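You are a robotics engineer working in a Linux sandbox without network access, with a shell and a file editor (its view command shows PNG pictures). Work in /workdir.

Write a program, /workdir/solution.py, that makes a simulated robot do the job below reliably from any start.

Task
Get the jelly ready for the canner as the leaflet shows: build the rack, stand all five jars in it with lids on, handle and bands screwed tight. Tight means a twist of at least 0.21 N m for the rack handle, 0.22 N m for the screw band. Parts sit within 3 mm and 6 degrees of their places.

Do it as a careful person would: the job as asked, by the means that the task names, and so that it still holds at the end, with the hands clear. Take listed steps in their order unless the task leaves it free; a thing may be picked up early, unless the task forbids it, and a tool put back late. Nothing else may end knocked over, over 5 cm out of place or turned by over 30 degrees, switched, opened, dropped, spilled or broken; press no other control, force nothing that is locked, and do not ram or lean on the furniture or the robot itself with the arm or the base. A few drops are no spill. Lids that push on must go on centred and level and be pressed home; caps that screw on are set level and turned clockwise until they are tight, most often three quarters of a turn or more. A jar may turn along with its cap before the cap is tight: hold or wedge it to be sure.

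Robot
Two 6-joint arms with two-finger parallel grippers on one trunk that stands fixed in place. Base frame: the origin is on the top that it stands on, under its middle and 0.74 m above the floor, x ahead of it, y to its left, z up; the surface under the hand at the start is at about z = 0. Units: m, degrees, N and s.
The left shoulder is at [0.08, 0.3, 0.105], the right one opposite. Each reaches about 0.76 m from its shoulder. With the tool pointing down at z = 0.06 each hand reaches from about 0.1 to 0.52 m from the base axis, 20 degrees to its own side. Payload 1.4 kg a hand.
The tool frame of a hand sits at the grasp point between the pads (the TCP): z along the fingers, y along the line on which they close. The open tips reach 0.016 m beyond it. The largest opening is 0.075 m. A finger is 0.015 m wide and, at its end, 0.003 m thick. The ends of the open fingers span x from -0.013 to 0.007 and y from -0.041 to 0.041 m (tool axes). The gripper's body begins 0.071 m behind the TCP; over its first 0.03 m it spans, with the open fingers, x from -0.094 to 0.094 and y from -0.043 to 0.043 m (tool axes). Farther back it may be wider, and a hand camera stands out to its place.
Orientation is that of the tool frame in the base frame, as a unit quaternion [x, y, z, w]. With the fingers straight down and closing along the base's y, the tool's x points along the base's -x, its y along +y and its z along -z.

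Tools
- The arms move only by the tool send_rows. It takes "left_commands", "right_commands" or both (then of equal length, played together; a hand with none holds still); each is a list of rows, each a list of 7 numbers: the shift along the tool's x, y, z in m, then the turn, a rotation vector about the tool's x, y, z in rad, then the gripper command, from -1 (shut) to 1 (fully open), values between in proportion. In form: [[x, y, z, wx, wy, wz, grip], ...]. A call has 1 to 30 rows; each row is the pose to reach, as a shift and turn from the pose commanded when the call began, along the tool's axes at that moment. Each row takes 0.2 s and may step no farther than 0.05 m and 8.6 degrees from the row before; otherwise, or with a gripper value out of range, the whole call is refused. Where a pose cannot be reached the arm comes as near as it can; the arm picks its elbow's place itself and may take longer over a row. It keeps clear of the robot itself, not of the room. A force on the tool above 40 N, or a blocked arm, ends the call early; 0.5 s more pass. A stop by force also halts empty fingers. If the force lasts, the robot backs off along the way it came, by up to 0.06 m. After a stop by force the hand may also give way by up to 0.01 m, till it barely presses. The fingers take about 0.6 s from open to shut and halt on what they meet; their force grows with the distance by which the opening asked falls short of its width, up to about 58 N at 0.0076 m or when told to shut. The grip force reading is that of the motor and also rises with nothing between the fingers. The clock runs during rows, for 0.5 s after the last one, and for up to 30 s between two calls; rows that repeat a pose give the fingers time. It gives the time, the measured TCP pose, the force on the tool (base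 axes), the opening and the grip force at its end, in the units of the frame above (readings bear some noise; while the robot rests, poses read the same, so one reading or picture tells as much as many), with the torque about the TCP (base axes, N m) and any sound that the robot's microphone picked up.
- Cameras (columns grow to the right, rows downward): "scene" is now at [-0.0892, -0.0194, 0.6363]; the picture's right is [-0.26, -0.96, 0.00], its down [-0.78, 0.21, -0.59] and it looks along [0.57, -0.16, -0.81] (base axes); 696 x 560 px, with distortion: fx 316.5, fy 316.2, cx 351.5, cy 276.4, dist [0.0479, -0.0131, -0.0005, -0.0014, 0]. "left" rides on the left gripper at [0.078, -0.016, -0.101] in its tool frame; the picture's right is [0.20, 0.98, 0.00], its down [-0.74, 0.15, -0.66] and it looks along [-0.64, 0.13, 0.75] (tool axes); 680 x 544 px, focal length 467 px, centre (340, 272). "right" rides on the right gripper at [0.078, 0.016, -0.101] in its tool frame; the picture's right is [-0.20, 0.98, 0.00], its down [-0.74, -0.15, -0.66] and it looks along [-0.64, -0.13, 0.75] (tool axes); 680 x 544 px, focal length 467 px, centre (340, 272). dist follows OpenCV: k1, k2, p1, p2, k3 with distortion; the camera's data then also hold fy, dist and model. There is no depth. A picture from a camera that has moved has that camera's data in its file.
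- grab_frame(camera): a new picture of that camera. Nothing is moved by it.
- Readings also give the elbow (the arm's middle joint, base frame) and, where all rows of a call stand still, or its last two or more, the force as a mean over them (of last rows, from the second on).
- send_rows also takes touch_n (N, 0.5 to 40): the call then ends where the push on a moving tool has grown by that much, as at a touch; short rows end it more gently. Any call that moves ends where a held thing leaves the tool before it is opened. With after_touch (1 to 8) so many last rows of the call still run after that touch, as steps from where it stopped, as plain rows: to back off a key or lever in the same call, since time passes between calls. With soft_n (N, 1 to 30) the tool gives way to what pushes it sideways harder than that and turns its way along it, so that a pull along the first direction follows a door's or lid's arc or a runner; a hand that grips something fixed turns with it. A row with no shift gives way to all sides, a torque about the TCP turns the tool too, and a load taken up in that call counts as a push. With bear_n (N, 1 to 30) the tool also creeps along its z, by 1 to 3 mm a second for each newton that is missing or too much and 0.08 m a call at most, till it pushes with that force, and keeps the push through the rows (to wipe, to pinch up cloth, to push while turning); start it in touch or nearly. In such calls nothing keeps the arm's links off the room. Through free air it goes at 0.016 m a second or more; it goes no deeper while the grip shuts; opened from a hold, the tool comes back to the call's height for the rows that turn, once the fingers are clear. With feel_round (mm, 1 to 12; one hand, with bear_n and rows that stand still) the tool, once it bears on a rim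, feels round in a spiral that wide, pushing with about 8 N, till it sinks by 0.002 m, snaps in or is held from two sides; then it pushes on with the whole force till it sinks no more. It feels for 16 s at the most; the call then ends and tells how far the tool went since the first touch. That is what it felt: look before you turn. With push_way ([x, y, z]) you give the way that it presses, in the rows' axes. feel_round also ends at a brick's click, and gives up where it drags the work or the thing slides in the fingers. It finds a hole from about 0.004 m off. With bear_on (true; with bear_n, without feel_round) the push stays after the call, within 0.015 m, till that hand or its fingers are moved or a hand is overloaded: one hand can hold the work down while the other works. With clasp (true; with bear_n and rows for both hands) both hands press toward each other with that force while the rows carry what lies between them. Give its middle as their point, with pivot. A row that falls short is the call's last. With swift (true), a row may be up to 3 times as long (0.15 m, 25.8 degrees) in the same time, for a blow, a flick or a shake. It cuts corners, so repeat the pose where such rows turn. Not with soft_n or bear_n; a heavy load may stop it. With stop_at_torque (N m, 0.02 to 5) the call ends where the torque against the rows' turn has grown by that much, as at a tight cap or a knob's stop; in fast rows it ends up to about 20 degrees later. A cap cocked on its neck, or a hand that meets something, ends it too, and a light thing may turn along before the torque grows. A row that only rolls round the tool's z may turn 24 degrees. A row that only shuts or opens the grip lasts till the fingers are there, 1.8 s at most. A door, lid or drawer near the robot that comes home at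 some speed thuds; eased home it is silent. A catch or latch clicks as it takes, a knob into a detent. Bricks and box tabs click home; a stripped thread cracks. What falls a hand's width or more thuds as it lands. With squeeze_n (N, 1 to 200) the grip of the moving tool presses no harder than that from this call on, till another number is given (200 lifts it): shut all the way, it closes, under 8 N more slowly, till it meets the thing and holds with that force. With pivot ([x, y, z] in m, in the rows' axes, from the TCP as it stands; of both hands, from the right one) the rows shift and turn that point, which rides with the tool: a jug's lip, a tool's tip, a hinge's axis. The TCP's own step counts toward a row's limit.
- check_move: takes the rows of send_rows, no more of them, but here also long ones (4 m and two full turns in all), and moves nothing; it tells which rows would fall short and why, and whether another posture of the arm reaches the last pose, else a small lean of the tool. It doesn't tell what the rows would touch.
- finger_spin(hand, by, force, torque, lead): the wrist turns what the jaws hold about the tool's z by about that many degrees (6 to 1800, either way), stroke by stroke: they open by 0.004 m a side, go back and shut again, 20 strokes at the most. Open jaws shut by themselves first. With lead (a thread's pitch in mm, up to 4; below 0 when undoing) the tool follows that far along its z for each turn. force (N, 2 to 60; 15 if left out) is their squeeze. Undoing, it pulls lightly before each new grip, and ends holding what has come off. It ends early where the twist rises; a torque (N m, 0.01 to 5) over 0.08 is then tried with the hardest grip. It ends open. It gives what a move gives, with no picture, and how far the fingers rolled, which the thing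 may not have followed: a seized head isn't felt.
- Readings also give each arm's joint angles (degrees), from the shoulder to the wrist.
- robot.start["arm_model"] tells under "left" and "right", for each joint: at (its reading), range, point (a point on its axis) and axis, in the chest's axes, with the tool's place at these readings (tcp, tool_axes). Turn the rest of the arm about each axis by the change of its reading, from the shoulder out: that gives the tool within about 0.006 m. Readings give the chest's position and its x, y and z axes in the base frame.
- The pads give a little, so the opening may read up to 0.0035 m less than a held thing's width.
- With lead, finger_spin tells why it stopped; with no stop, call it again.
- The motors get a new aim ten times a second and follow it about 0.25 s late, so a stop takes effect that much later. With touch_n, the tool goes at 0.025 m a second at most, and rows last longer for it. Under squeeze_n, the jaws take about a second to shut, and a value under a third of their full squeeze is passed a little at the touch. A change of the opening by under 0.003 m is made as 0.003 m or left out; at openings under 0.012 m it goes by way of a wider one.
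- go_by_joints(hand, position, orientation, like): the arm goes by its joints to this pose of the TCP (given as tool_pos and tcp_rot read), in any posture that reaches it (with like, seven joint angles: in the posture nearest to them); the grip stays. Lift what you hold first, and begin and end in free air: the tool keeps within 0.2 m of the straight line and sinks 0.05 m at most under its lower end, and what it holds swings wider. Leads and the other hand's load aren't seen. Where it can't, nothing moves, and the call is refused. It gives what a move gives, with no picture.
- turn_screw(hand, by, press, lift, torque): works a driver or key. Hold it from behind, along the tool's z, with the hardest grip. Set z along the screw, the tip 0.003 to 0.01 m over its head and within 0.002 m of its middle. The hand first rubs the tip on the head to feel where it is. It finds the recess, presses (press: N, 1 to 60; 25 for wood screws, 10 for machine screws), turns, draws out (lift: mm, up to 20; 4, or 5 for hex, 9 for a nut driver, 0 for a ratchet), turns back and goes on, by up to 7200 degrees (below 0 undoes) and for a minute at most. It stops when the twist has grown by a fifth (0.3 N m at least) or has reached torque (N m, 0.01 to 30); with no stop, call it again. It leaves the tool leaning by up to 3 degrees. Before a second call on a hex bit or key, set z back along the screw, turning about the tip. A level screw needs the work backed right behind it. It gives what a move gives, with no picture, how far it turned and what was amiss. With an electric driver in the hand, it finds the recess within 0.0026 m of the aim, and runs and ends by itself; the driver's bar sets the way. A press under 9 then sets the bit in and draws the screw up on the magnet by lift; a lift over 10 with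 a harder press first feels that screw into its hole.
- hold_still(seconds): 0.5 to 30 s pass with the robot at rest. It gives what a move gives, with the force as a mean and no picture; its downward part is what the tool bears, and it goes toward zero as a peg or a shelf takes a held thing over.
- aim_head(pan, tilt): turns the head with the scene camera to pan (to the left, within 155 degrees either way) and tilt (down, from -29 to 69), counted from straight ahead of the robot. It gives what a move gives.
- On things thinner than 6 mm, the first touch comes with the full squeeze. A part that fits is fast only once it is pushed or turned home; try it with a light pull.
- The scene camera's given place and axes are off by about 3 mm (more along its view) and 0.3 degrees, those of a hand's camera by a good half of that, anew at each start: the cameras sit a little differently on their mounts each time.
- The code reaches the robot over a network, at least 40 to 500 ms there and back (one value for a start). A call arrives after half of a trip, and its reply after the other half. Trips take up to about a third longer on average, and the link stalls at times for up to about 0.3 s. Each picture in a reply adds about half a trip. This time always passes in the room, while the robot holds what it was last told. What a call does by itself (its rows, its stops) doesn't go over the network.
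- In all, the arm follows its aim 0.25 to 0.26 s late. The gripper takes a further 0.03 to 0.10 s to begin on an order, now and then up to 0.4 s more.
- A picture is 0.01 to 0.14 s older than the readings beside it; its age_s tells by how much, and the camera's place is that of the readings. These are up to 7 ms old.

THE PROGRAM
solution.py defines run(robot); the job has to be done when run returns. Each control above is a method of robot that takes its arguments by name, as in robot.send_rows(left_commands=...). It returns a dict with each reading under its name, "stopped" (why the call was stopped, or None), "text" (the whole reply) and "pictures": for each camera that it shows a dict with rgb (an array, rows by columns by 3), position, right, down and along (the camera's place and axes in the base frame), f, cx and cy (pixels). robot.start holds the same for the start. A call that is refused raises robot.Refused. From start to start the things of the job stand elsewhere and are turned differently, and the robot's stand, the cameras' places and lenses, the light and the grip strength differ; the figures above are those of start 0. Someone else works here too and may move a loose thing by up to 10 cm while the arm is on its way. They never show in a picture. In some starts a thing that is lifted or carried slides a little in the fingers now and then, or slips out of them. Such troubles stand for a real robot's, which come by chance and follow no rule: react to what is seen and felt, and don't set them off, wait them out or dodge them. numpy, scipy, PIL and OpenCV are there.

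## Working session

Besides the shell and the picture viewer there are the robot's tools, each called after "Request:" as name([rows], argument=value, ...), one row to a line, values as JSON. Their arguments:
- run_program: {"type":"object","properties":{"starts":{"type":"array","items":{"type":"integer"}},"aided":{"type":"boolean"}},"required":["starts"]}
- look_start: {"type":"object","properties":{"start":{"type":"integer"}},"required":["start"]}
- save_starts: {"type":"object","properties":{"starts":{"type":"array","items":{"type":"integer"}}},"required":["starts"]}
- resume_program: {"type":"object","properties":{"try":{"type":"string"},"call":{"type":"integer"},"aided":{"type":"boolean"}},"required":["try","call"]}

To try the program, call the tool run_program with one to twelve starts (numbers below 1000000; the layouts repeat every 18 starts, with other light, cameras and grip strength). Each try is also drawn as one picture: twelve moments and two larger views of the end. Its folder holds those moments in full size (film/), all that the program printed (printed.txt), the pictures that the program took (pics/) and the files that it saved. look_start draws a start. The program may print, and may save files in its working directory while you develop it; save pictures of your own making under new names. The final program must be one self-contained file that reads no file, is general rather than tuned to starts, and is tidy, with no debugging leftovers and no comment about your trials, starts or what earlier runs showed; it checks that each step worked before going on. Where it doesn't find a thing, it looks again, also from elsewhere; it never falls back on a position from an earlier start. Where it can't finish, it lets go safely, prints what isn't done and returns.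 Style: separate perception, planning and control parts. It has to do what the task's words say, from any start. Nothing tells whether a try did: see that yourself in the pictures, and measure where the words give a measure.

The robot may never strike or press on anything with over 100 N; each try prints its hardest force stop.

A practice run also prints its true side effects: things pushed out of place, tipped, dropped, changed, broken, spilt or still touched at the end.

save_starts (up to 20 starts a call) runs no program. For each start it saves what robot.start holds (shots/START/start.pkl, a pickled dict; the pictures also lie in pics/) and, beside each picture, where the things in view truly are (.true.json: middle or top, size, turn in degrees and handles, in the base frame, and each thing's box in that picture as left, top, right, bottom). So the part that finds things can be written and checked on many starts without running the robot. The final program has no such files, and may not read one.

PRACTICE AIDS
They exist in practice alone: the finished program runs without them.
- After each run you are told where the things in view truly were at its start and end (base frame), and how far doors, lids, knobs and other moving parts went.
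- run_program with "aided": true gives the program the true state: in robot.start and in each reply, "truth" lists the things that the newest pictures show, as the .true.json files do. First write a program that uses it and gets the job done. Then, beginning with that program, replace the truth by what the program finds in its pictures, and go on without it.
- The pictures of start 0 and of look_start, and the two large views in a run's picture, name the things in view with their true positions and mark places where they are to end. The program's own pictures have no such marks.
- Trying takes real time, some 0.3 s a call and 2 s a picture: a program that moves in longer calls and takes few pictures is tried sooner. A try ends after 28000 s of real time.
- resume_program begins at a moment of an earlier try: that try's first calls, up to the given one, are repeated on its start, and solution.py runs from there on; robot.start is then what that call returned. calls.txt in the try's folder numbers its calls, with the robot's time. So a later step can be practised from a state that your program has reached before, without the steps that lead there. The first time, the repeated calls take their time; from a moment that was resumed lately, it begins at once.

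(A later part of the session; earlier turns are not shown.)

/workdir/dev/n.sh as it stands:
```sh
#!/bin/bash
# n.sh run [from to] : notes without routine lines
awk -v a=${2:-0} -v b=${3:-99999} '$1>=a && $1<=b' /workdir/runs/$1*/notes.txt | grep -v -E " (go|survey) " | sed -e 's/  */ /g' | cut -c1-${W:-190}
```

Request:
run_program(starts=[100,101,102,103,104,105,106,107,108,109,110,111], aided=true)

```text
start 100: the program ran to its end; ended at 2157 s after 1042 calls; force stops 0; side effects: none; picture: runs/041_start100/film.png
truly, at the start (base frame, m): canning rack plate middle [0.382, -0.161, 0.026], turned -93.0 degrees; rack spacer middle [0.439, -0.304, 0.013], turned 128.0 degrees; jar divider middle [0.406, -0.475, 0.015], turned -90.0 degrees; small jelly jar middle [0.472, 0.203, 0.039], turned -90.0 degrees; flat jar lid middle [0.397, 0.027, 0.019], turned -90.0 degrees; small jelly jar middle [0.488, 0.087, 0.039], turned -66.0 degrees; flat jar lid middle [0.322, 0.203, 0.019], turned -90.0 degrees; small jelly jar middle [0.488, -0.004, 0.039], turned -159.0 degrees; flat jar lid middle [0.322, 0.115, 0.019], turned -90.0 degrees; small jelly jar middle [0.397, 0.203, 0.039], turned -90.0 degrees; flat jar lid middle [0.322, 0.027, 0.019], turned -90.0 degrees; small jelly jar middle [0.397, 0.115, 0.039], turned -90.0 degrees; flat jar lid middle [0.247, 0.203, 0.019], turned -90.0 degrees; rack handle middle [0.39, -0.629, 0.013], turned -91.0 degrees; screw band middle [0.045, 0.137, 0.007], turned 159.0 degrees; screw band middle [0.123, 0.035, 0.007], turned 126.0 degrees
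truly, at the end (base frame, m): canning rack plate middle [0.321, -0.14, 0.026], turned -92.0 degrees; rack spacer middle [0.322, -0.14, 0.019], turned 152.0 degrees; jar divider middle [0.323, -0.133, 0.039], turned -20.0 degrees; small jelly jar middle [0.386, -0.14, 0.037], turned -178.0 degrees; flat jar lid middle [0.384, -0.135, 0.069], turned -94.0 degrees; small jelly jar middle [0.344, -0.079, 0.037], turned -131.0 degrees; flat jar lid middle [0.34, -0.205, 0.068], turned -67.0 degrees; small jelly jar middle [0.34, -0.204, 0.037], turned 5.0 degrees; flat jar lid middle [0.269, -0.099, 0.068], turned 53.0 degrees; small jelly jar middle [0.269, -0.099, 0.037], turned -166.0 degrees; flat jar lid middle [0.344, -0.079, 0.068], turned -105.0 degrees; small jelly jar middle [0.267, -0.178, 0.037], turned -106.0 degrees; flat jar lid middle [0.27, -0.178, 0.069], turned 110.0 degrees; rack handle middle [0.321, -0.14, 0.102], turned -126.0 degrees; screw band middle [0.045, 0.137, 0.007], turned 159.0 degrees; screw band middle [0.123, 0.035, 0.007], turned 126.0 degrees
Setback: the lid doesn't sit well.
Setback: the fingers missed the lid.
Setback: the lid is not where it was.
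Setback: the lid is not where it was.
Setback: the lid is not where it was.
Setback: the lid is not where it was.
Setback: the lid is not where it was.
Setback: the lid is not where it was.
Setback: the lid is not where it was.
Setback: the lid is not where it was.
CAP ['1 lid(s) not in the rack', '5 band(s) not in the rack']
t=2157 calls=1042 pics=325 real=3375 cpu=230

start 101: the program did not end by itself; ended at 292 s after 138 calls; force stops 0; side effects: none; picture: runs/041_start101/film.png
truly, at the start (base frame, m): canning rack plate middle [0.347, -0.164, 0.026], turned -94.0 degrees; rack spacer middle [0.471, -0.304, 0.013], turned -176.0 degrees; jar divider middle [0.406, -0.475, 0.015], turned -90.0 degrees; small jelly jar middle [0.472, 0.203, 0.039], turned -90.0 degrees; flat jar lid middle [0.397, 0.027, 0.019], turned -90.0 degrees; small jelly jar middle [0.505, 0.107, 0.039], turned -84.0 degrees; flat jar lid middle [0.322, 0.203, 0.019], turned -90.0 degrees; small jelly jar middle [0.502, 0.017, 0.039], turned 89.0 degrees; flat jar lid middle [0.322, 0.115, 0.019], turned -90.0 degrees; small jelly jar middle [0.397, 0.203, 0.039], turned -90.0 degrees; flat jar lid middle [0.322, 0.027, 0.019], turned -90.0 degrees; small jelly jar middle [0.397, 0.115, 0.039], turned -90.0 degrees; flat jar lid middle [0.247, 0.203, 0.019], turned -90.0 degrees; rack handle middle [0.42, -0.627, 0.013], turned -103.0 degrees; screw band middle [0.122, 0.028, 0.007], turned -136.0 degrees; screw band middle [0.252, 0.132, 0.015], turned 130.0 degrees
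truly, at the end (base frame, m): canning rack plate middle [0.347, -0.164, 0.026], turned -94.0 degrees; rack spacer middle [0.346, -0.164, 0.019], turned -147.0 degrees; jar divider middle [0.372, -0.463, 0.015], turned -104.0 degrees; small jelly jar middle [0.472, 0.203, 0.039], turned -90.0 degrees; flat jar lid middle [0.397, 0.027, 0.019], turned -90.0 degrees; small jelly jar middle [0.505, 0.107, 0.039], turned -84.0 degrees; flat jar lid middle [0.322, 0.203, 0.019], turned -90.0 degrees; small jelly jar middle [0.502, 0.017, 0.039], turned 89.0 degrees; flat jar lid middle [0.322, 0.115, 0.019], turned -90.0 degrees; small jelly jar middle [0.397, 0.203, 0.039], turned -90.0 degrees; flat jar lid middle [0.322, 0.027, 0.019], turned -90.0 degrees; small jelly jar middle [0.397, 0.115, 0.039], turned -90.0 degrees; flat jar lid middle [0.247, 0.203, 0.019], turned -90.0 degrees; rack handle middle [0.42, -0.627, 0.013], turned -103.0 degrees; screw band middle [0.122, 0.028, 0.007], turned -136.0 degrees; screw band middle [0.252, 0.132, 0.015], turned 130.0 degrees
Setback: the spacer lies otherwise than it seemed to.
Setback: the divider or its place doesn't show.
Setback: the divider is not where it was.
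Setback: the divider is not where it was.

start 102: the program ran to its end; ended at 2244 s after 1329 calls; force stops 0; side effects: none; picture: runs/041_start102/film.png
truly, at the start (base frame, m): canning rack plate middle [0.3, 0.02, 0.026], turned -90.0 degrees; rack spacer middle [0.452, 0.012, 0.013], turned 37.0 degrees; jar divider middle [0.356, -0.275, 0.015], turned -90.0 degrees; small jelly jar middle [0.422, 0.403, 0.039], turned -90.0 degrees; flat jar lid middle [0.347, 0.227, 0.019], turned -90.0 degrees; small jelly jar middle [0.422, 0.315, 0.039], turned -90.0 degrees; flat jar lid middle [0.272, 0.403, 0.019], turned -90.0 degrees; small jelly jar middle [0.435, 0.201, 0.039], turned -62.0 degrees; flat jar lid middle [0.272, 0.315, 0.019], turned -90.0 degrees; small jelly jar middle [0.347, 0.403, 0.039], turned -90.0 degrees; flat jar lid middle [0.272, 0.227, 0.019], turned -90.0 degrees; small jelly jar middle [0.347, 0.315, 0.039], turned -90.0 degrees; rack handle middle [0.421, -0.41, 0.018], turned -83.0 degrees; screw band middle [0.153, 0.278, 0.013], turned -61.0 degrees; screw band middle [0.182, 0.195, 0.015], turned 57.0 degrees; screw band middle [0.102, -0.154, 0.007], turned -113.0 degrees
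truly, at the end (base frame, m): canning rack plate middle [0.301, 0.023, 0.026], turned -91.0 degrees; rack spacer middle [0.3, 0.023, 0.019], turned -15.0 degrees; jar divider middle [0.302, 0.029, 0.039], turned -19.0 degrees; small jelly jar middle [0.32, -0.04, 0.037], turned 154.0 degrees; flat jar lid middle [0.322, 0.085, 0.067], turned -147.0 degrees; small jelly jar middle [0.367, 0.023, 0.037], turned -46.0 degrees; flat jar lid middle [0.368, 0.023, 0.067], turned -87.0 degrees; small jelly jar middle [0.248, 0.062, 0.037], turned -157.0 degrees; flat jar lid middle [0.321, -0.039, 0.067], turned 140.0 degrees; small jelly jar middle [0.322, 0.086, 0.037], turned -127.0 degrees; flat jar lid middle [0.247, -0.016, 0.067], turned 128.0 degrees; small jelly jar middle [0.247, -0.015, 0.037], turned 135.0 degrees; flat jar lid middle [0.249, 0.062, 0.067], turned 48.0 degrees; rack handle middle [0.301, 0.023, 0.102], turned -83.0 degrees; screw band middle [0.322, 0.086, 0.064], turned 163.0 degrees; screw band middle [0.247, -0.015, 0.064], turned -158.0 degrees
Setback: the fingers missed the band.
Setback: no room to put the band down.
The rack is built and all five jars are sealed.
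t=2244 calls=1329 pics=253 real=4775 cpu=184

start 103: the program ran to its end; ended at 1811 s after 865 calls; force stops 0; side effects: none; picture: runs/041_start103/film.png
truly, at the start (base frame, m): canning rack plate middle [0.35, -0.13, 0.026], turned -90.0 degrees; rack spacer middle [0.493, -0.05, 0.013], turned 115.0 degrees; jar divider middle [0.406, -0.425, 0.015], turned -90.0 degrees; small jelly jar middle [0.523, 0.265, 0.037], turned -10.0 degrees; flat jar lid middle [0.397, 0.077, 0.019], turned -90.0 degrees; small jelly jar middle [0.472, 0.165, 0.039], turned -90.0 degrees; flat jar lid middle [0.322, 0.253, 0.019], turned -90.0 degrees; small jelly jar middle [0.466, 0.033, 0.039], turned -5.0 degrees; flat jar lid middle [0.322, 0.165, 0.019], turned -90.0 degrees; small jelly jar middle [0.389, 0.237, 0.039], turned 161.0 degrees; flat jar lid middle [0.322, 0.077, 0.019], turned -90.0 degrees; small jelly jar middle [0.397, 0.165, 0.039], turned -90.0 degrees; flat jar lid middle [0.247, 0.253, 0.019], turned -90.0 degrees; screw band middle [0.146, 0.02, 0.007], turned -145.0 degrees; screw band middle [0.164, 0.219, 0.007], turned -147.0 degrees; screw band middle [0.247, -0.337, 0.015], turned -90.0 degrees
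truly, at the end (base frame, m): canning rack plate middle [0.342, -0.113, 0.026], turned -100.0 degrees; rack spacer middle [0.342, -0.113, 0.019], turned 105.0 degrees; jar divider middle [0.344, -0.108, 0.039], turned -28.0 degrees; small jelly jar middle [0.406, -0.126, 0.037], turned -147.0 degrees; flat jar lid middle [0.279, -0.143, 0.068], turned -109.0 degrees; small jelly jar middle [0.372, -0.055, 0.037], turned 90.0 degrees; flat jar lid middle [0.405, -0.126, 0.068], turned -97.0 degrees; small jelly jar middle [0.352, -0.177, 0.037], turned 44.0 degrees; flat jar lid middle [0.393, -0.303, 0.07], turned -92.0 degrees; small jelly jar middle [0.392, -0.303, 0.039], turned -157.0 degrees; flat jar lid middle [0.372, -0.055, 0.068], turned -100.0 degrees; small jelly jar middle [0.28, -0.142, 0.037], turned -109.0 degrees; flat jar lid middle [0.352, -0.177, 0.068], turned -101.0 degrees; rack handle middle [0.342, -0.113, 0.102], turned -63.0 degrees; screw band middle [0.146, 0.02, 0.007], turned -145.0 degrees; screw band middle [0.164, 0.219, 0.007], turned -147.0 degrees
Setback: the spacer lies otherwise than it seemed to.
Setback: the handle is not where it was.
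Setback: the left arm finds no free way.
Setback: the fingers missed the jar.
Setback: the lid doesn't sit well.
Setback: the lid has slipped.
Setback: the band hasn't caught its thread.
Setback: the band or its place doesn't show.
Setback: the band or its place doesn't show.
Setback: the band is not where it was.
CAP ['5 band(s) not in the rack']
t=1811 calls=865 pics=195 real=3153 cpu=206

start 104: the program ran to its end; ended at 2859 s after 1464 calls; force stops 0; side effects: none; picture: runs/041_start104/film.png
truly, at the start (base frame, m): canning rack plate middle [0.353, -0.119, 0.026], turned 178.0 degrees; rack spacer middle [0.398, -0.267, 0.013], turned -32.0 degrees; jar divider middle [0.406, -0.425, 0.015], turned -90.0 degrees; small jelly jar middle [0.526, 0.253, 0.036], turned 93.0 degrees; flat jar lid middle [0.397, 0.077, 0.019], turned -90.0 degrees; small jelly jar middle [0.489, 0.167, 0.039], turned -60.0 degrees; flat jar lid middle [0.322, 0.253, 0.019], turned -90.0 degrees; small jelly jar middle [0.485, 0.061, 0.039], turned -144.0 degrees; flat jar lid middle [0.322, 0.165, 0.019], turned -90.0 degrees; small jelly jar middle [0.383, 0.242, 0.039], turned -92.0 degrees; flat jar lid middle [0.322, 0.077, 0.019], turned -90.0 degrees; small jelly jar middle [0.397, 0.165, 0.039], turned -90.0 degrees; flat jar lid middle [0.247, 0.253, 0.019], turned -90.0 degrees; rack handle middle [0.486, -0.537, 0.064], turned -90.0 degrees; screw band middle [0.087, 0.143, 0.007], turned 47.0 degrees; screw band middle [0.2, 0.1, 0.013], turned -127.0 degrees
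truly, at the end (base frame, m): canning rack plate middle [0.352, -0.116, 0.026], turned 176.0 degrees; rack spacer middle [0.352, -0.117, 0.019], turned -9.0 degrees; jar divider middle [0.356, -0.111, 0.039], turned -41.0 degrees; small jelly jar middle [0.348, -0.181, 0.037], turned -93.0 degrees; flat jar lid middle [0.349, -0.181, 0.067], turned 5.0 degrees; small jelly jar middle [0.413, -0.141, 0.037], turned 131.0 degrees; flat jar lid middle [0.413, -0.141, 0.067], turned 67.0 degrees; small jelly jar middle [0.318, -0.06, 0.037], turned 162.0 degrees; flat jar lid middle [0.319, -0.06, 0.067], turned -104.0 degrees; small jelly jar middle [0.395, -0.065, 0.037], turned 27.0 degrees; flat jar lid middle [0.396, -0.066, 0.067], turned 169.0 degrees; small jelly jar middle [0.289, -0.131, 0.037], turned -133.0 degrees; flat jar lid middle [0.288, -0.132, 0.067], turned 77.0 degrees; rack handle middle [0.352, -0.116, 0.102], turned -42.0 degrees; screw band middle [0.348, -0.181, 0.064], turned -98.0 degrees; screw band middle [0.395, -0.065, 0.064], turned 56.0 degrees
Setback: the left arm finds no free way.
Setback: the lid doesn't sit well.
Setback: refused: it found no way there; nothing moved.
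Setback: refused: it found no way there; nothing moved.
Setback: the fingers missed the band.
The rack is built and all five jars are sealed.
t=2859 calls=1462 pics=295 real=5808 cpu=203

start 105: the program ran to its end; ended at 1768 s after 1005 calls; force stops 2, the hardest at 44 N; side effects: jr band3 is still touched; picture: runs/041_start105/film.png
truly, at the start (base frame, m): canning rack plate middle [0.322, 0.055, 0.026], turned -107.0 degrees; rack spacer middle [0.496, 0.069, 0.013], turned -45.0 degrees; jar divider middle [0.406, -0.225, 0.015], turned -90.0 degrees; small jelly jar middle [0.493, 0.461, 0.039], turned -79.0 degrees; flat jar lid middle [0.399, 0.279, 0.019], turned -90.0 degrees; small jelly jar middle [0.492, 0.356, 0.039], turned -69.0 degrees; flat jar lid middle [0.324, 0.454, 0.019], turned -90.0 degrees; small jelly jar middle [0.474, 0.279, 0.039], turned -90.0 degrees; flat jar lid middle [0.324, 0.366, 0.019], turned -90.0 degrees; small jelly jar middle [0.399, 0.455, 0.039], turned -90.0 degrees; flat jar lid middle [0.324, 0.278, 0.019], turned -90.0 degrees; small jelly jar middle [0.399, 0.367, 0.039], turned -90.0 degrees; flat jar lid middle [0.249, 0.454, 0.019], turned -90.0 degrees; rack handle middle [0.486, -0.337, 0.064], turned -90.0 degrees; screw band middle [0.202, 0.374, 0.013], turned -79.0 degrees; screw band middle [0.216, 0.236, 0.012], turned -133.0 degrees
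truly, at the end (base frame, m): canning rack plate middle [0.303, 0.056, 0.026], turned -112.0 degrees; rack spacer middle [0.302, 0.056, 0.019], turned -81.0 degrees; jar divider middle [0.307, 0.061, 0.039], turned -40.0 degrees; small jelly jar middle [0.269, 0.112, 0.037], turned -141.0 degrees; flat jar lid middle [0.347, 0.108, 0.068], turned -92.0 degrees; small jelly jar middle [0.298, -0.01, 0.037], turned -168.0 degrees; flat jar lid middle [0.27, 0.112, 0.068], turned 34.0 degrees; small jelly jar middle [0.363, 0.032, 0.037], turned -146.0 degrees; flat jar lid middle [0.158, 0.005, 0.062], turned 160.0 degrees; small jelly jar middle [0.158, 0.006, 0.031], turned -145.0 degrees; flat jar lid middle [0.299, -0.01, 0.067], turned 156.0 degrees; small jelly jar middle [0.346, 0.107, 0.037], turned -96.0 degrees; flat jar lid middle [0.364, 0.032, 0.068], turned -14.0 degrees; rack handle middle [0.303, 0.056, 0.102], turned -33.0 degrees; screw band middle [0.158, 0.006, 0.059], turned 125.0 degrees; screw band middle [0.298, -0.01, 0.064], turned 20.0 degrees
Setback: the band hasn't caught its thread.
Setback: the left arm was stopped: stopped in row 25 (left hand): the force on the tool passed its limit at 42 N (the readings are from after the stop); the commanded pose is now the measured one.
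Setback: the left arm was stopped: stopped in row 26 (left hand): the force on the tool passed its limit at 44 N (the readings are from after the stop); the commanded pose is now the measured one.
Setback: the band or its place doesn't show.
Setback: the band or its place doesn't show.
Setback: the lid doesn't sit well.
Setback: the band or its place doesn't show.
Setback: the band or its place doesn't show.
Setback: the band or its place doesn't show.
Setback: the band or its place doesn't show.
CAP ['4 band(s) not in the rack']
t=1768 calls=1005 pics=221 real=3461 cpu=211

start 106: the program ran to its end; ended at 2192 s after 1300 calls; force stops 0; side effects: none; picture: runs/041_start106/film.png
truly, at the start (base frame, m): canning rack plate middle [0.35, 0.17, 0.026], turned -90.0 degrees; rack spacer middle [0.301, 0.026, 0.013], turned -109.0 degrees; jar divider middle [0.406, -0.125, 0.015], turned -90.0 degrees; small jelly jar middle [0.472, 0.553, 0.039], turned -90.0 degrees; flat jar lid middle [0.397, 0.377, 0.019], turned -90.0 degrees; small jelly jar middle [0.472, 0.465, 0.039], turned -90.0 degrees; flat jar lid middle [0.322, 0.553, 0.019], turned -90.0 degrees; small jelly jar middle [0.499, 0.087, 0.031], turned 178.0 degrees; flat jar lid middle [0.322, 0.465, 0.019], turned -90.0 degrees; small jelly jar middle [0.397, 0.553, 0.039], turned -90.0 degrees; flat jar lid middle [0.322, 0.377, 0.019], turned -90.0 degrees; small jelly jar middle [0.397, 0.465, 0.039], turned -90.0 degrees; flat jar lid middle [0.247, 0.553, 0.019], turned -90.0 degrees; rack handle middle [0.357, -0.264, 0.016], turned -64.0 degrees; screw band middle [0.132, 0.484, 0.007], turned 119.0 degrees; screw band middle [0.237, 0.418, 0.015], turned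 106.0 degrees
truly, at the end (base frame, m): canning rack plate middle [0.349, 0.174, 0.026], turned -94.0 degrees; jar divider middle [0.355, 0.174, 0.039], turned -95.0 degrees; small jelly jar middle [0.297, 0.218, 0.037], turned -165.0 degrees; flat jar lid middle [0.416, 0.168, 0.067], turned -127.0 degrees; small jelly jar middle [0.292, 0.139, 0.037], turned -127.0 degrees; flat jar lid middle [0.298, 0.218, 0.067], turned 133.0 degrees; small jelly jar middle [0.374, 0.237, 0.037], turned 73.0 degrees; flat jar lid middle [0.373, 0.237, 0.067], turned 143.0 degrees; small jelly jar middle [0.415, 0.167, 0.037], turned 3.0 degrees; flat jar lid middle [0.365, 0.11, 0.067], turned 126.0 degrees; small jelly jar middle [0.365, 0.11, 0.037], turned 75.0 degrees; flat jar lid middle [0.293, 0.138, 0.067], turned -171.0 degrees; rack handle middle [0.349, 0.174, 0.102], turned -72.0 degrees; screw band middle [0.374, 0.237, 0.064], turned -107.0 degrees; screw band middle [0.365, 0.11, 0.064], turned -116.0 degrees; screw band middle [0.292, 0.139, 0.064], turned 12.0 degrees
Setback: the lid doesn't sit well.
The rack is built and all five jars are sealed.
t=2192 calls=1300 pics=250 real=4657 cpu=154

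start 107: the program ran to its end; ended at 2776 s after 1596 calls; force stops 0; side effects: none; picture: runs/041_start107/film.png
truly, at the start (base frame, m): canning rack plate middle [0.35, -0.13, 0.026], turned -90.0 degrees; rack spacer middle [0.496, -0.211, 0.013], turned -93.0 degrees; jar divider middle [0.391, -0.404, 0.015], turned -49.0 degrees; small jelly jar middle [0.472, 0.253, 0.039], turned -90.0 degrees; flat jar lid middle [0.397, 0.077, 0.019], turned -90.0 degrees; small jelly jar middle [0.472, 0.165, 0.039], turned -90.0 degrees; flat jar lid middle [0.322, 0.253, 0.019], turned -90.0 degrees; small jelly jar middle [0.472, 0.077, 0.039], turned -90.0 degrees; flat jar lid middle [0.322, 0.165, 0.019], turned -90.0 degrees; small jelly jar middle [0.397, 0.253, 0.039], turned -90.0 degrees; flat jar lid middle [0.322, 0.077, 0.019], turned -90.0 degrees; small jelly jar middle [0.397, 0.165, 0.039], turned -90.0 degrees; flat jar lid middle [0.247, 0.253, 0.019], turned -90.0 degrees; rack handle middle [0.637, -0.484, 0.013], turned -65.0 degrees; screw band middle [0.191, 0.169, 0.011], turned -36.0 degrees; screw band middle [0.222, 0.026, 0.012], turned 133.0 degrees
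truly, at the end (base frame, m): canning rack plate middle [0.344, -0.136, 0.026], turned 1.0 degrees; rack spacer middle [0.345, -0.136, 0.019], turned -62.0 degrees; jar divider middle [0.338, -0.134, 0.039], turned 73.0 degrees; small jelly jar middle [0.384, -0.189, 0.037], turned 155.0 degrees; flat jar lid middle [0.281, -0.118, 0.067], turned 149.0 degrees; small jelly jar middle [0.406, -0.115, 0.037], turned 120.0 degrees; flat jar lid middle [0.407, -0.115, 0.067], turned -161.0 degrees; small jelly jar middle [0.306, -0.19, 0.037], turned -128.0 degrees; flat jar lid middle [0.306, -0.191, 0.067], turned 177.0 degrees; small jelly jar middle [0.281, -0.117, 0.037], turned 117.0 degrees; flat jar lid middle [0.342, -0.07, 0.067], turned -122.0 degrees; small jelly jar middle [0.342, -0.069, 0.037], turned -168.0 degrees; flat jar lid middle [0.385, -0.188, 0.067], turned -50.0 degrees; rack handle middle [0.344, -0.136, 0.102], turned -109.0 degrees; screw band middle [0.306, -0.19, 0.064], turned 137.0 degrees; screw band middle [0.406, -0.115, 0.064], turned -8.0 degrees
Setback: the handle doesn't go into its place.
Setback: the divider doesn't sit well.
Setback: the right arm was stopped: stopped in row 4 (right hand): the held thing left the tool; the commanded pose is now the measured one.
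Setback: the jar lies otherwise than it seemed to.
Setback: the right arm was stopped: stopped in row 6 (right hand): the held thing left the tool; the commanded pose is now the measured one.
Setback: the fingers missed the sealed jar.
The rack is built and all five jars are sealed.
t=2776 calls=1596 pics=313 real=5618 cpu=260

start 108: the program ran to its end; ended at 2964 s after 1444 calls; force stops 0; side effects: none; picture: runs/041_start108/film.png
truly, at the start (base frame, m): canning rack plate middle [0.323, -0.193, 0.026], turned 8.0 degrees; rack spacer middle [0.484, -0.102, 0.013], turned -142.0 degrees; jar divider middle [0.406, -0.475, 0.015], turned -90.0 degrees; small jelly jar middle [0.472, 0.203, 0.039], turned -90.0 degrees; flat jar lid middle [0.397, 0.027, 0.019], turned -90.0 degrees; small jelly jar middle [0.472, 0.115, 0.039], turned -90.0 degrees; flat jar lid middle [0.322, 0.203, 0.019], turned -90.0 degrees; small jelly jar middle [0.495, 0.01, 0.039], turned 158.0 degrees; flat jar lid middle [0.322, 0.115, 0.019], turned -90.0 degrees; small jelly jar middle [0.397, 0.203, 0.039], turned -90.0 degrees; flat jar lid middle [0.322, 0.027, 0.019], turned -90.0 degrees; small jelly jar middle [0.397, 0.115, 0.039], turned -90.0 degrees; flat jar lid middle [0.247, 0.203, 0.019], turned -90.0 degrees; screw band middle [0.141, 0.092, 0.007], turned 70.0 degrees; screw band middle [0.147, 0.004, 0.007], turned -56.0 degrees; screw band middle [0.254, -0.546, 0.015], turned 3.0 degrees
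truly, at the end (base frame, m): canning rack plate middle [0.322, -0.186, 0.026], turned 5.0 degrees; rack spacer middle [0.322, -0.186, 0.019], turned 173.0 degrees; jar divider middle [0.328, -0.183, 0.039], turned -67.0 degrees; small jelly jar middle [0.384, -0.159, 0.037], turned 118.0 degrees; flat jar lid middle [0.383, -0.16, 0.067], turned -169.0 degrees; small jelly jar middle [0.288, -0.243, 0.037], turned -155.0 degrees; flat jar lid middle [0.316, -0.119, 0.067], turned -65.0 degrees; small jelly jar middle [0.367, -0.235, 0.037], turned -174.0 degrees; flat jar lid middle [0.288, -0.244, 0.067], turned -63.0 degrees; small jelly jar middle [0.316, -0.118, 0.037], turned -2.0 degrees; flat jar lid middle [0.367, -0.236, 0.067], turned 76.0 degrees; small jelly jar middle [0.258, -0.172, 0.037], turned -157.0 degrees; flat jar lid middle [0.259, -0.172, 0.067], turned 73.0 degrees; rack handle middle [0.322, -0.186, 0.102], turned -92.0 degrees; screw band middle [0.258, -0.172, 0.064], turned -16.0 degrees; screw band middle [0.288, -0.243, 0.064], turned -18.0 degrees
Setback: the divider is not where it was.
Setback: the divider doesn't sit well.
Setback: the fingers missed the sealed jar.
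Setback: the sealed jar doesn't go into its place.
The rack is built and all five jars are sealed.
t=2963 calls=1444 pics=297 real=6010 cpu=206

start 109: the program ran to its end; ended at 3332 s after 1684 calls; force stops 0; side effects: none; picture: runs/041_start109/film.png
truly, at the start (base frame, m): canning rack plate middle [0.372, 0.178, 0.026], turned -161.0 degrees; rack spacer middle [0.378, 0.031, 0.009], turned -1.0 degrees; jar divider middle [0.406, -0.125, 0.015], turned -90.0 degrees; small jelly jar middle [0.505, 0.567, 0.039], turned 130.0 degrees; flat jar lid middle [0.397, 0.377, 0.019], turned -90.0 degrees; small jelly jar middle [0.486, 0.477, 0.039], turned 59.0 degrees; flat jar lid middle [0.322, 0.553, 0.019], turned -90.0 degrees; small jelly jar middle [0.472, 0.377, 0.039], turned -90.0 degrees; flat jar lid middle [0.322, 0.465, 0.019], turned -90.0 degrees; small jelly jar middle [0.397, 0.553, 0.039], turned -90.0 degrees; flat jar lid middle [0.322, 0.377, 0.019], turned -90.0 degrees; small jelly jar middle [0.397, 0.465, 0.039], turned -90.0 degrees; flat jar lid middle [0.247, 0.553, 0.019], turned -90.0 degrees; rack handle middle [0.433, -0.268, 0.016], turned -108.0 degrees; screw band middle [0.25, 0.431, 0.015], turned 164.0 degrees; screw band middle [0.254, 0.352, 0.015], turned -176.0 degrees
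truly, at the end (base frame, m): canning rack plate middle [0.374, 0.191, 0.026], turned 179.0 degrees; rack spacer middle [0.374, 0.191, 0.019], turned -154.0 degrees; jar divider middle [0.38, 0.189, 0.039], turned -109.0 degrees; small jelly jar middle [0.311, 0.17, 0.037], turned 59.0 degrees; flat jar lid middle [0.372, 0.124, 0.067], turned 136.0 degrees; small jelly jar middle [0.437, 0.17, 0.037], turned -20.0 degrees; flat jar lid middle [0.354, 0.229, 0.07], turned 14.0 degrees; small jelly jar middle [0.372, 0.124, 0.037], turned 151.0 degrees; flat jar lid middle [0.414, 0.243, 0.067], turned 150.0 degrees; small jelly jar middle [0.338, 0.244, 0.037], turned 58.0 degrees; flat jar lid middle [0.311, 0.169, 0.067], turned 152.0 degrees; small jelly jar middle [0.415, 0.243, 0.037], turned 121.0 degrees; flat jar lid middle [0.438, 0.17, 0.067], turned -174.0 degrees; rack handle middle [0.374, 0.191, 0.102], turned 159.0 degrees; screw band middle [0.372, 0.124, 0.064], turned -92.0 degrees; screw band middle [0.415, 0.243, 0.064], turned 99.0 degrees
Setback: the lid doesn't sit well.
Setback: the band doesn't sit well.
Setback: the band is not where it was.
Setback: no band is within reach.
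Setback: no band is within reach.
Setback: no band is within reach.
Setback: no band is within reach.
Setback: no band is within reach.
Setback: the band is not where it was.
Setback: no band is within reach.
CAP ['1 band(s) not in the rack']
t=3332 calls=1684 pics=431 real=5936 cpu=304

start 110: the program ran to its end; ended at 2371 s after 1271 calls; force stops 0; side effects: none; picture: runs/041_start110/film.png
truly, at the start (base frame, m): canning rack plate middle [0.345, -0.128, 0.026], turned -2.0 degrees; rack spacer middle [0.394, -0.289, 0.021], turned 89.0 degrees; jar divider middle [0.396, -0.416, 0.015], turned -90.0 degrees; small jelly jar middle [0.472, 0.253, 0.039], turned -90.0 degrees; flat jar lid middle [0.397, 0.077, 0.019], turned -90.0 degrees; small jelly jar middle [0.472, 0.165, 0.039], turned -90.0 degrees; flat jar lid middle [0.322, 0.253, 0.019], turned -90.0 degrees; small jelly jar middle [0.472, 0.077, 0.039], turned -90.0 degrees; flat jar lid middle [0.322, 0.165, 0.019], turned -90.0 degrees; small jelly jar middle [0.397, 0.253, 0.039], turned -90.0 degrees; flat jar lid middle [0.322, 0.077, 0.019], turned -90.0 degrees; small jelly jar middle [0.397, 0.165, 0.039], turned -90.0 degrees; flat jar lid middle [0.247, 0.253, 0.019], turned -90.0 degrees; rack handle middle [0.476, -0.528, 0.064], turned -90.0 degrees; screw band middle [0.199, 0.17, 0.012], turned 175.0 degrees; screw band middle [0.15, 0.085, 0.007], turned -103.0 degrees
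truly, at the end (base frame, m): canning rack plate middle [0.347, -0.126, 0.026], turned -3.0 degrees; rack spacer middle [0.347, -0.126, 0.019], turned -172.0 degrees; jar divider middle [0.353, -0.125, 0.039], turned -76.0 degrees; small jelly jar middle [0.382, -0.181, 0.037], turned 174.0 degrees; flat jar lid middle [0.304, -0.178, 0.067], turned -124.0 degrees; small jelly jar middle [0.411, -0.111, 0.037], turned 45.0 degrees; flat jar lid middle [0.411, -0.111, 0.067], turned -176.0 degrees; small jelly jar middle [0.304, -0.177, 0.037], turned -103.0 degrees; flat jar lid middle [0.287, -0.102, 0.067], turned 97.0 degrees; small jelly jar middle [0.287, -0.101, 0.037], turned 157.0 degrees; flat jar lid middle [0.353, -0.061, 0.067], turned -127.0 degrees; small jelly jar middle [0.353, -0.06, 0.037], turned -165.0 degrees; flat jar lid middle [0.382, -0.18, 0.067], turned -94.0 degrees; rack handle middle [0.347, -0.126, 0.102], turned -44.0 degrees; screw band middle [0.304, -0.177, 0.064], turned 6.0 degrees; screw band middle [0.382, -0.181, 0.064], turned 21.0 degrees
Setback: the spacer lies otherwise than it seemed to.
Setback: the fingers missed the sealed jar.
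The rack is built and all five jars are sealed.
t=2371 calls=1271 pics=245 real=5014 cpu=164

start 111: the program did not end by itself; ended at 164 s after 73 calls; force stops 0; side effects: none; picture: runs/041_start111/film.png
truly, at the start (base frame, m): canning rack plate middle [0.369, 0.19, 0.026], turned -97.0 degrees; rack spacer middle [0.398, 0.04, 0.009], turned 7.0 degrees; jar divider middle [0.406, -0.125, 0.015], turned -90.0 degrees; small jelly jar middle [0.504, 0.559, 0.039], turned 153.0 degrees; flat jar lid middle [0.397, 0.377, 0.019], turned -90.0 degrees; small jelly jar middle [0.491, 0.462, 0.039], turned 77.0 degrees; flat jar lid middle [0.322, 0.553, 0.019], turned -90.0 degrees; small jelly jar middle [0.472, 0.377, 0.039], turned -90.0 degrees; flat jar lid middle [0.322, 0.465, 0.019], turned -90.0 degrees; small jelly jar middle [0.397, 0.553, 0.039], turned -90.0 degrees; flat jar lid middle [0.322, 0.377, 0.019], turned -90.0 degrees; small jelly jar middle [0.397, 0.465, 0.039], turned -90.0 degrees; flat jar lid middle [0.247, 0.553, 0.019], turned -90.0 degrees; rack handle middle [0.486, -0.237, 0.064], turned -90.0 degrees; screw band middle [0.047, 0.472, 0.007], turned 93.0 degrees; screw band middle [0.173, 0.366, 0.007], turned 87.0 degrees
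truly, at the end (base frame, m): canning rack plate middle [0.369, 0.19, 0.026], turned -97.0 degrees; rack spacer middle [0.398, 0.04, 0.009], turned 7.0 degrees; jar divider middle [0.406, -0.125, 0.015], turned -90.0 degrees; small jelly jar middle [0.504, 0.559, 0.039], turned 153.0 degrees; flat jar lid middle [0.397, 0.377, 0.019], turned -90.0 degrees; small jelly jar middle [0.491, 0.462, 0.039], turned 77.0 degrees; flat jar lid middle [0.322, 0.553, 0.019], turned -90.0 degrees; small jelly jar middle [0.472, 0.377, 0.039], turned -90.0 degrees; flat jar lid middle [0.322, 0.465, 0.019], turned -90.0 degrees; small jelly jar middle [0.397, 0.553, 0.039], turned -90.0 degrees; flat jar lid middle [0.322, 0.377, 0.019], turned -90.0 degrees; small jelly jar middle [0.397, 0.465, 0.039], turned -90.0 degrees; flat jar lid middle [0.247, 0.553, 0.019], turned -90.0 degrees; rack handle middle [0.486, -0.237, 0.064], turned -90.0 degrees; screw band middle [0.047, 0.472, 0.007], turned 93.0 degrees; screw band middle [0.173, 0.366, 0.007], turned 87.0 degrees
```

```bash
cd /workdir; for s in 101 111; do echo == $s; ls runs/041_start$s; tail -20 runs/041_start$s/printed.txt; tail -3 runs/041_start$s/calls.txt | cut -c1-200; done; W=200 dev/n.sh 041_start101; echo; W=200 dev/n.sh 041_start111; free -m
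```

```text
== 101
calls.txt
film
film.png
log.pkl
notes.txt
pics
printed.txt
solution.py
Setback: the spacer lies otherwise than it seemed to.
Setback: the divider or its place doesn't show.
Setback: the divider is not where it was.
Setback: the divider is not where it was.
136 285.4 s grab_frame
137 291.9 s send_rows
138 292.0 s grab_frame
== 111
calls.txt
film
film.png
log.pkl
notes.txt
pics
printed.txt
solution.py
71 156.2 s send_rows
72 156.3 s grab_frame
73 163.7 s send_rows
 78 #38 p15 calibrated errors=[0.83 0.36 0.11 0.26 0.48 0.49 1.23 0.42 0.20 0.13 0.13 0.15 0.09 0.38] moved=[1.8 -3.3] T[pla -0,-1 z0 y-94 t0]
 92 #45 p19 HOP spacer right grip0 lean-45 from (485,-290,10.6 t90) to None (325,-358,8.0 t0) cost 7.1 q[-14 38 -7 -27 -45 -96]
 114 #47 p20 locate spacer fit=0.84 (469,-303,0.4 t1) moved=(-15.4 -12.3 -10.2|-87.5 15.3 0.2) T[spa +2,-1 z0 y-176 t0]
 114 #47 p20 SETBACK the spacer lies otherwise than it seemed to take:2117 < install:2492 < attempt:2662
 126 #51 p21 HOP spacer right grip0 lean10 from (469,-303,0.4 t0) to 0 (347,-163,6.0 t0) cost 0.8 q[ 0 33 -7 -36 0 -1]
 133 #53 p22 locate spacer fit=0.89 (470,-304,1.3 t0) moved=(0.7 -1.1 0.8|0.1 0.4 -0.0) T[spa +1,-0 z0 y-176 t0]
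 135 #55 p23 locate spacer fit=0.88 (470,-303,1.8 t0) moved=(0.2 0.9 0.5|0.2 0.1 0.0) T[spa +1,-1 z0 y-176 t0]
 139 #57 p23 shut width=19.20 miss=(-0.2 0.0 0.6|0.1 -0.3 0.2) moved=(-0.4 1.1 -2.7|0.0 0.4 -0.1)
 145 #61 p24 in hand spacer fit=0.92 moved=(-0.0 0.2 0.9|-0.2 -0.2 0.0)
 145 #61 p24 plate n=36 moved=(-0.4 0.1 -0.0|0.1 0.0 0.0)
 145 #61 p24 aim miss=(-1.4 -0.5 -0.0|-0.2 0.1 0.4)
 150 #64 p24 trim n=3 miss=[-0.38 0.17]
 153 #65 p24 lowered sunk=8.84 off=[-0.50 -0.96] T[spa +0,-1 z43 y-149 t2]
 157 #67 p24 slid above=1.01
 160 #71 p25 plate n=43 moved=(-0.1 -1.1 -0.0|0.1 0.1 -0.3)
 160 #71 p25 racked fit=0.70 moved=(-0.5 0.0 -0.1|0.0 0.1 0.0)
 160 #71 p25 SEATED spacer place=0 off=(-0.2 0.5 -0.1|0.1 0.0 0.0) T[spa -1,-0 z6 y-147 t0] T[pla +0,-0 z0 y-94 t0]
 160 #72 p26 HOP divider right grip0 lean-0 from (352,-445,8.0 t0) to 0 (347,-164,32.0 t0) cost 0.7 q[-28 24 7 -31 0 10]
 167 #75 p27 locate divider fit=0.80 (350,-443,9.6 t0) moved=(-2.1 1.4 1.6|-0.1 -0.1 -0.8) T[div +6,-2 z8 y-93 t0]
 168 #77 p28 locate divider fit=0.77 (351,-443,9.4 t0) moved=(0.7 0.0 -0.2|-0.0 -0.3 0.0) T[div +5,-2 z8 y-93 t0]
 172 #79 p28 shut width=25.10 miss=(-0.6 0.7 -0.1|0.1 0.1 0.1) moved=(-0.4 0.8 -1.1|0.2 0.2 0.0)
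 179 #83 p29 in hand divider fit=0.23 moved=(1.5 0.4 1.9|-0.4 1.7 0.1)
 179 #83 p29 in hand divider fit=0.25 moved=(-4.5 0.3 2.2|-0.8 -17.2 -0.1)
 181 #85 p30 in hand divider fit=0.24 moved=(0.6 0.3 1.2|-0.3 -4.9 0.1)
 181 #85 p30 in hand divider fit=0.22 moved=(0.8 0.6 11.6|0.0 -8.3 -0.1)
 182 #87 p31 in hand divider fit=0.24 moved=(0.5 0.1 1.4|-0.3 -5.0 0.2)
 182 #87 p31 in hand divider fit=0.25 moved=(0.8 0.9 11.2|-0.4 -8.7 -0.5)
 184 #89 p32 in hand divider fit=0.25 moved=(2.7 0.4 1.1|-0.7 4.2 -0.5)
 184 #89 p32 in hand divider fit=0.23 moved=(-0.2 0.2 1.6|-0.3 -8.8 -0.3)
 186 #91 p33 in hand divider fit=0.25 moved=(2.5 0.2 0.1|0.5 -1.4 -0.6)
 186 #91 p33 in hand divider fit=0.24 moved=(2.4 0.9 9.4|-0.5 -7.6 -0.1)
 186 #91 p33 SETBACK the divider or its place doesn't show aim_at:2214 < offer:2276 < put_in:2298 < install:2497 < attempt:2662
 192 #94 p34 in hand divider fit=0.23 moved=(0.6 0.4 1.7|-0.8 -4.4 0.2)
 192 #94 p34 in hand divider fit=0.20 moved=(0.3 0.3 11.4|-0.3 -11.0 -0.1)
 197 #96 p34 set down (367,-461,9.3 t0) T[div +2,+0 z8 y-104 t0]
 207 #102 p35 HOP divider right grip0 lean10 from (370,-463,8.0 t0) to 0 (347,-164,32.0 t0) cost 0.8 q[-28 20 12 -42 1 8]
 213 #104 p36 locate divider fit=0.31 (367,-460,8.0 t1) moved=(-2.9 3.1 -0.0|0.5 -0.2 1.3) T[div +5,-3 z8 y-104 t0]
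 213 #104 p36 SETBACK the divider is not where it was take:2114 < install:2492 < attempt:2662
 228 #110 p38 plate n=39 moved=(0.6 0.5 -0.1|-0.1 -0.0 0.2)
 249 #119 p42 HOP divider right grip0 lean-10 from (307,-550,8.0 t0) to 0 (347,-163,32.0 t0) cost 0.9 q[-40 38 -12 -17 4 -24]
 254 #121 p43 locate divider fit=0.24 (305,-550,8.7 t1) moved=(-1.2 -0.5 0.7|0.7 0.4 -0.3) T[div +67,+87 z8 y-104 t0]
 254 #121 p43 SETBACK the divider is not where it was take:2114 < install:2492 < attempt:2662

 73 #37 p15 calibrated errors=[0.34 0.18 0.47 0.56 0.47 0.16 0.44 0.19 0.58 0.46 0.12] moved=[4.9 -0.9] T[pla -1,+1 z0 y-97 t0]
               total        used        free      shared  buff/cache   available
Mem:            3984         368        3558          13         293        3616
Swap:              0           0           0
```

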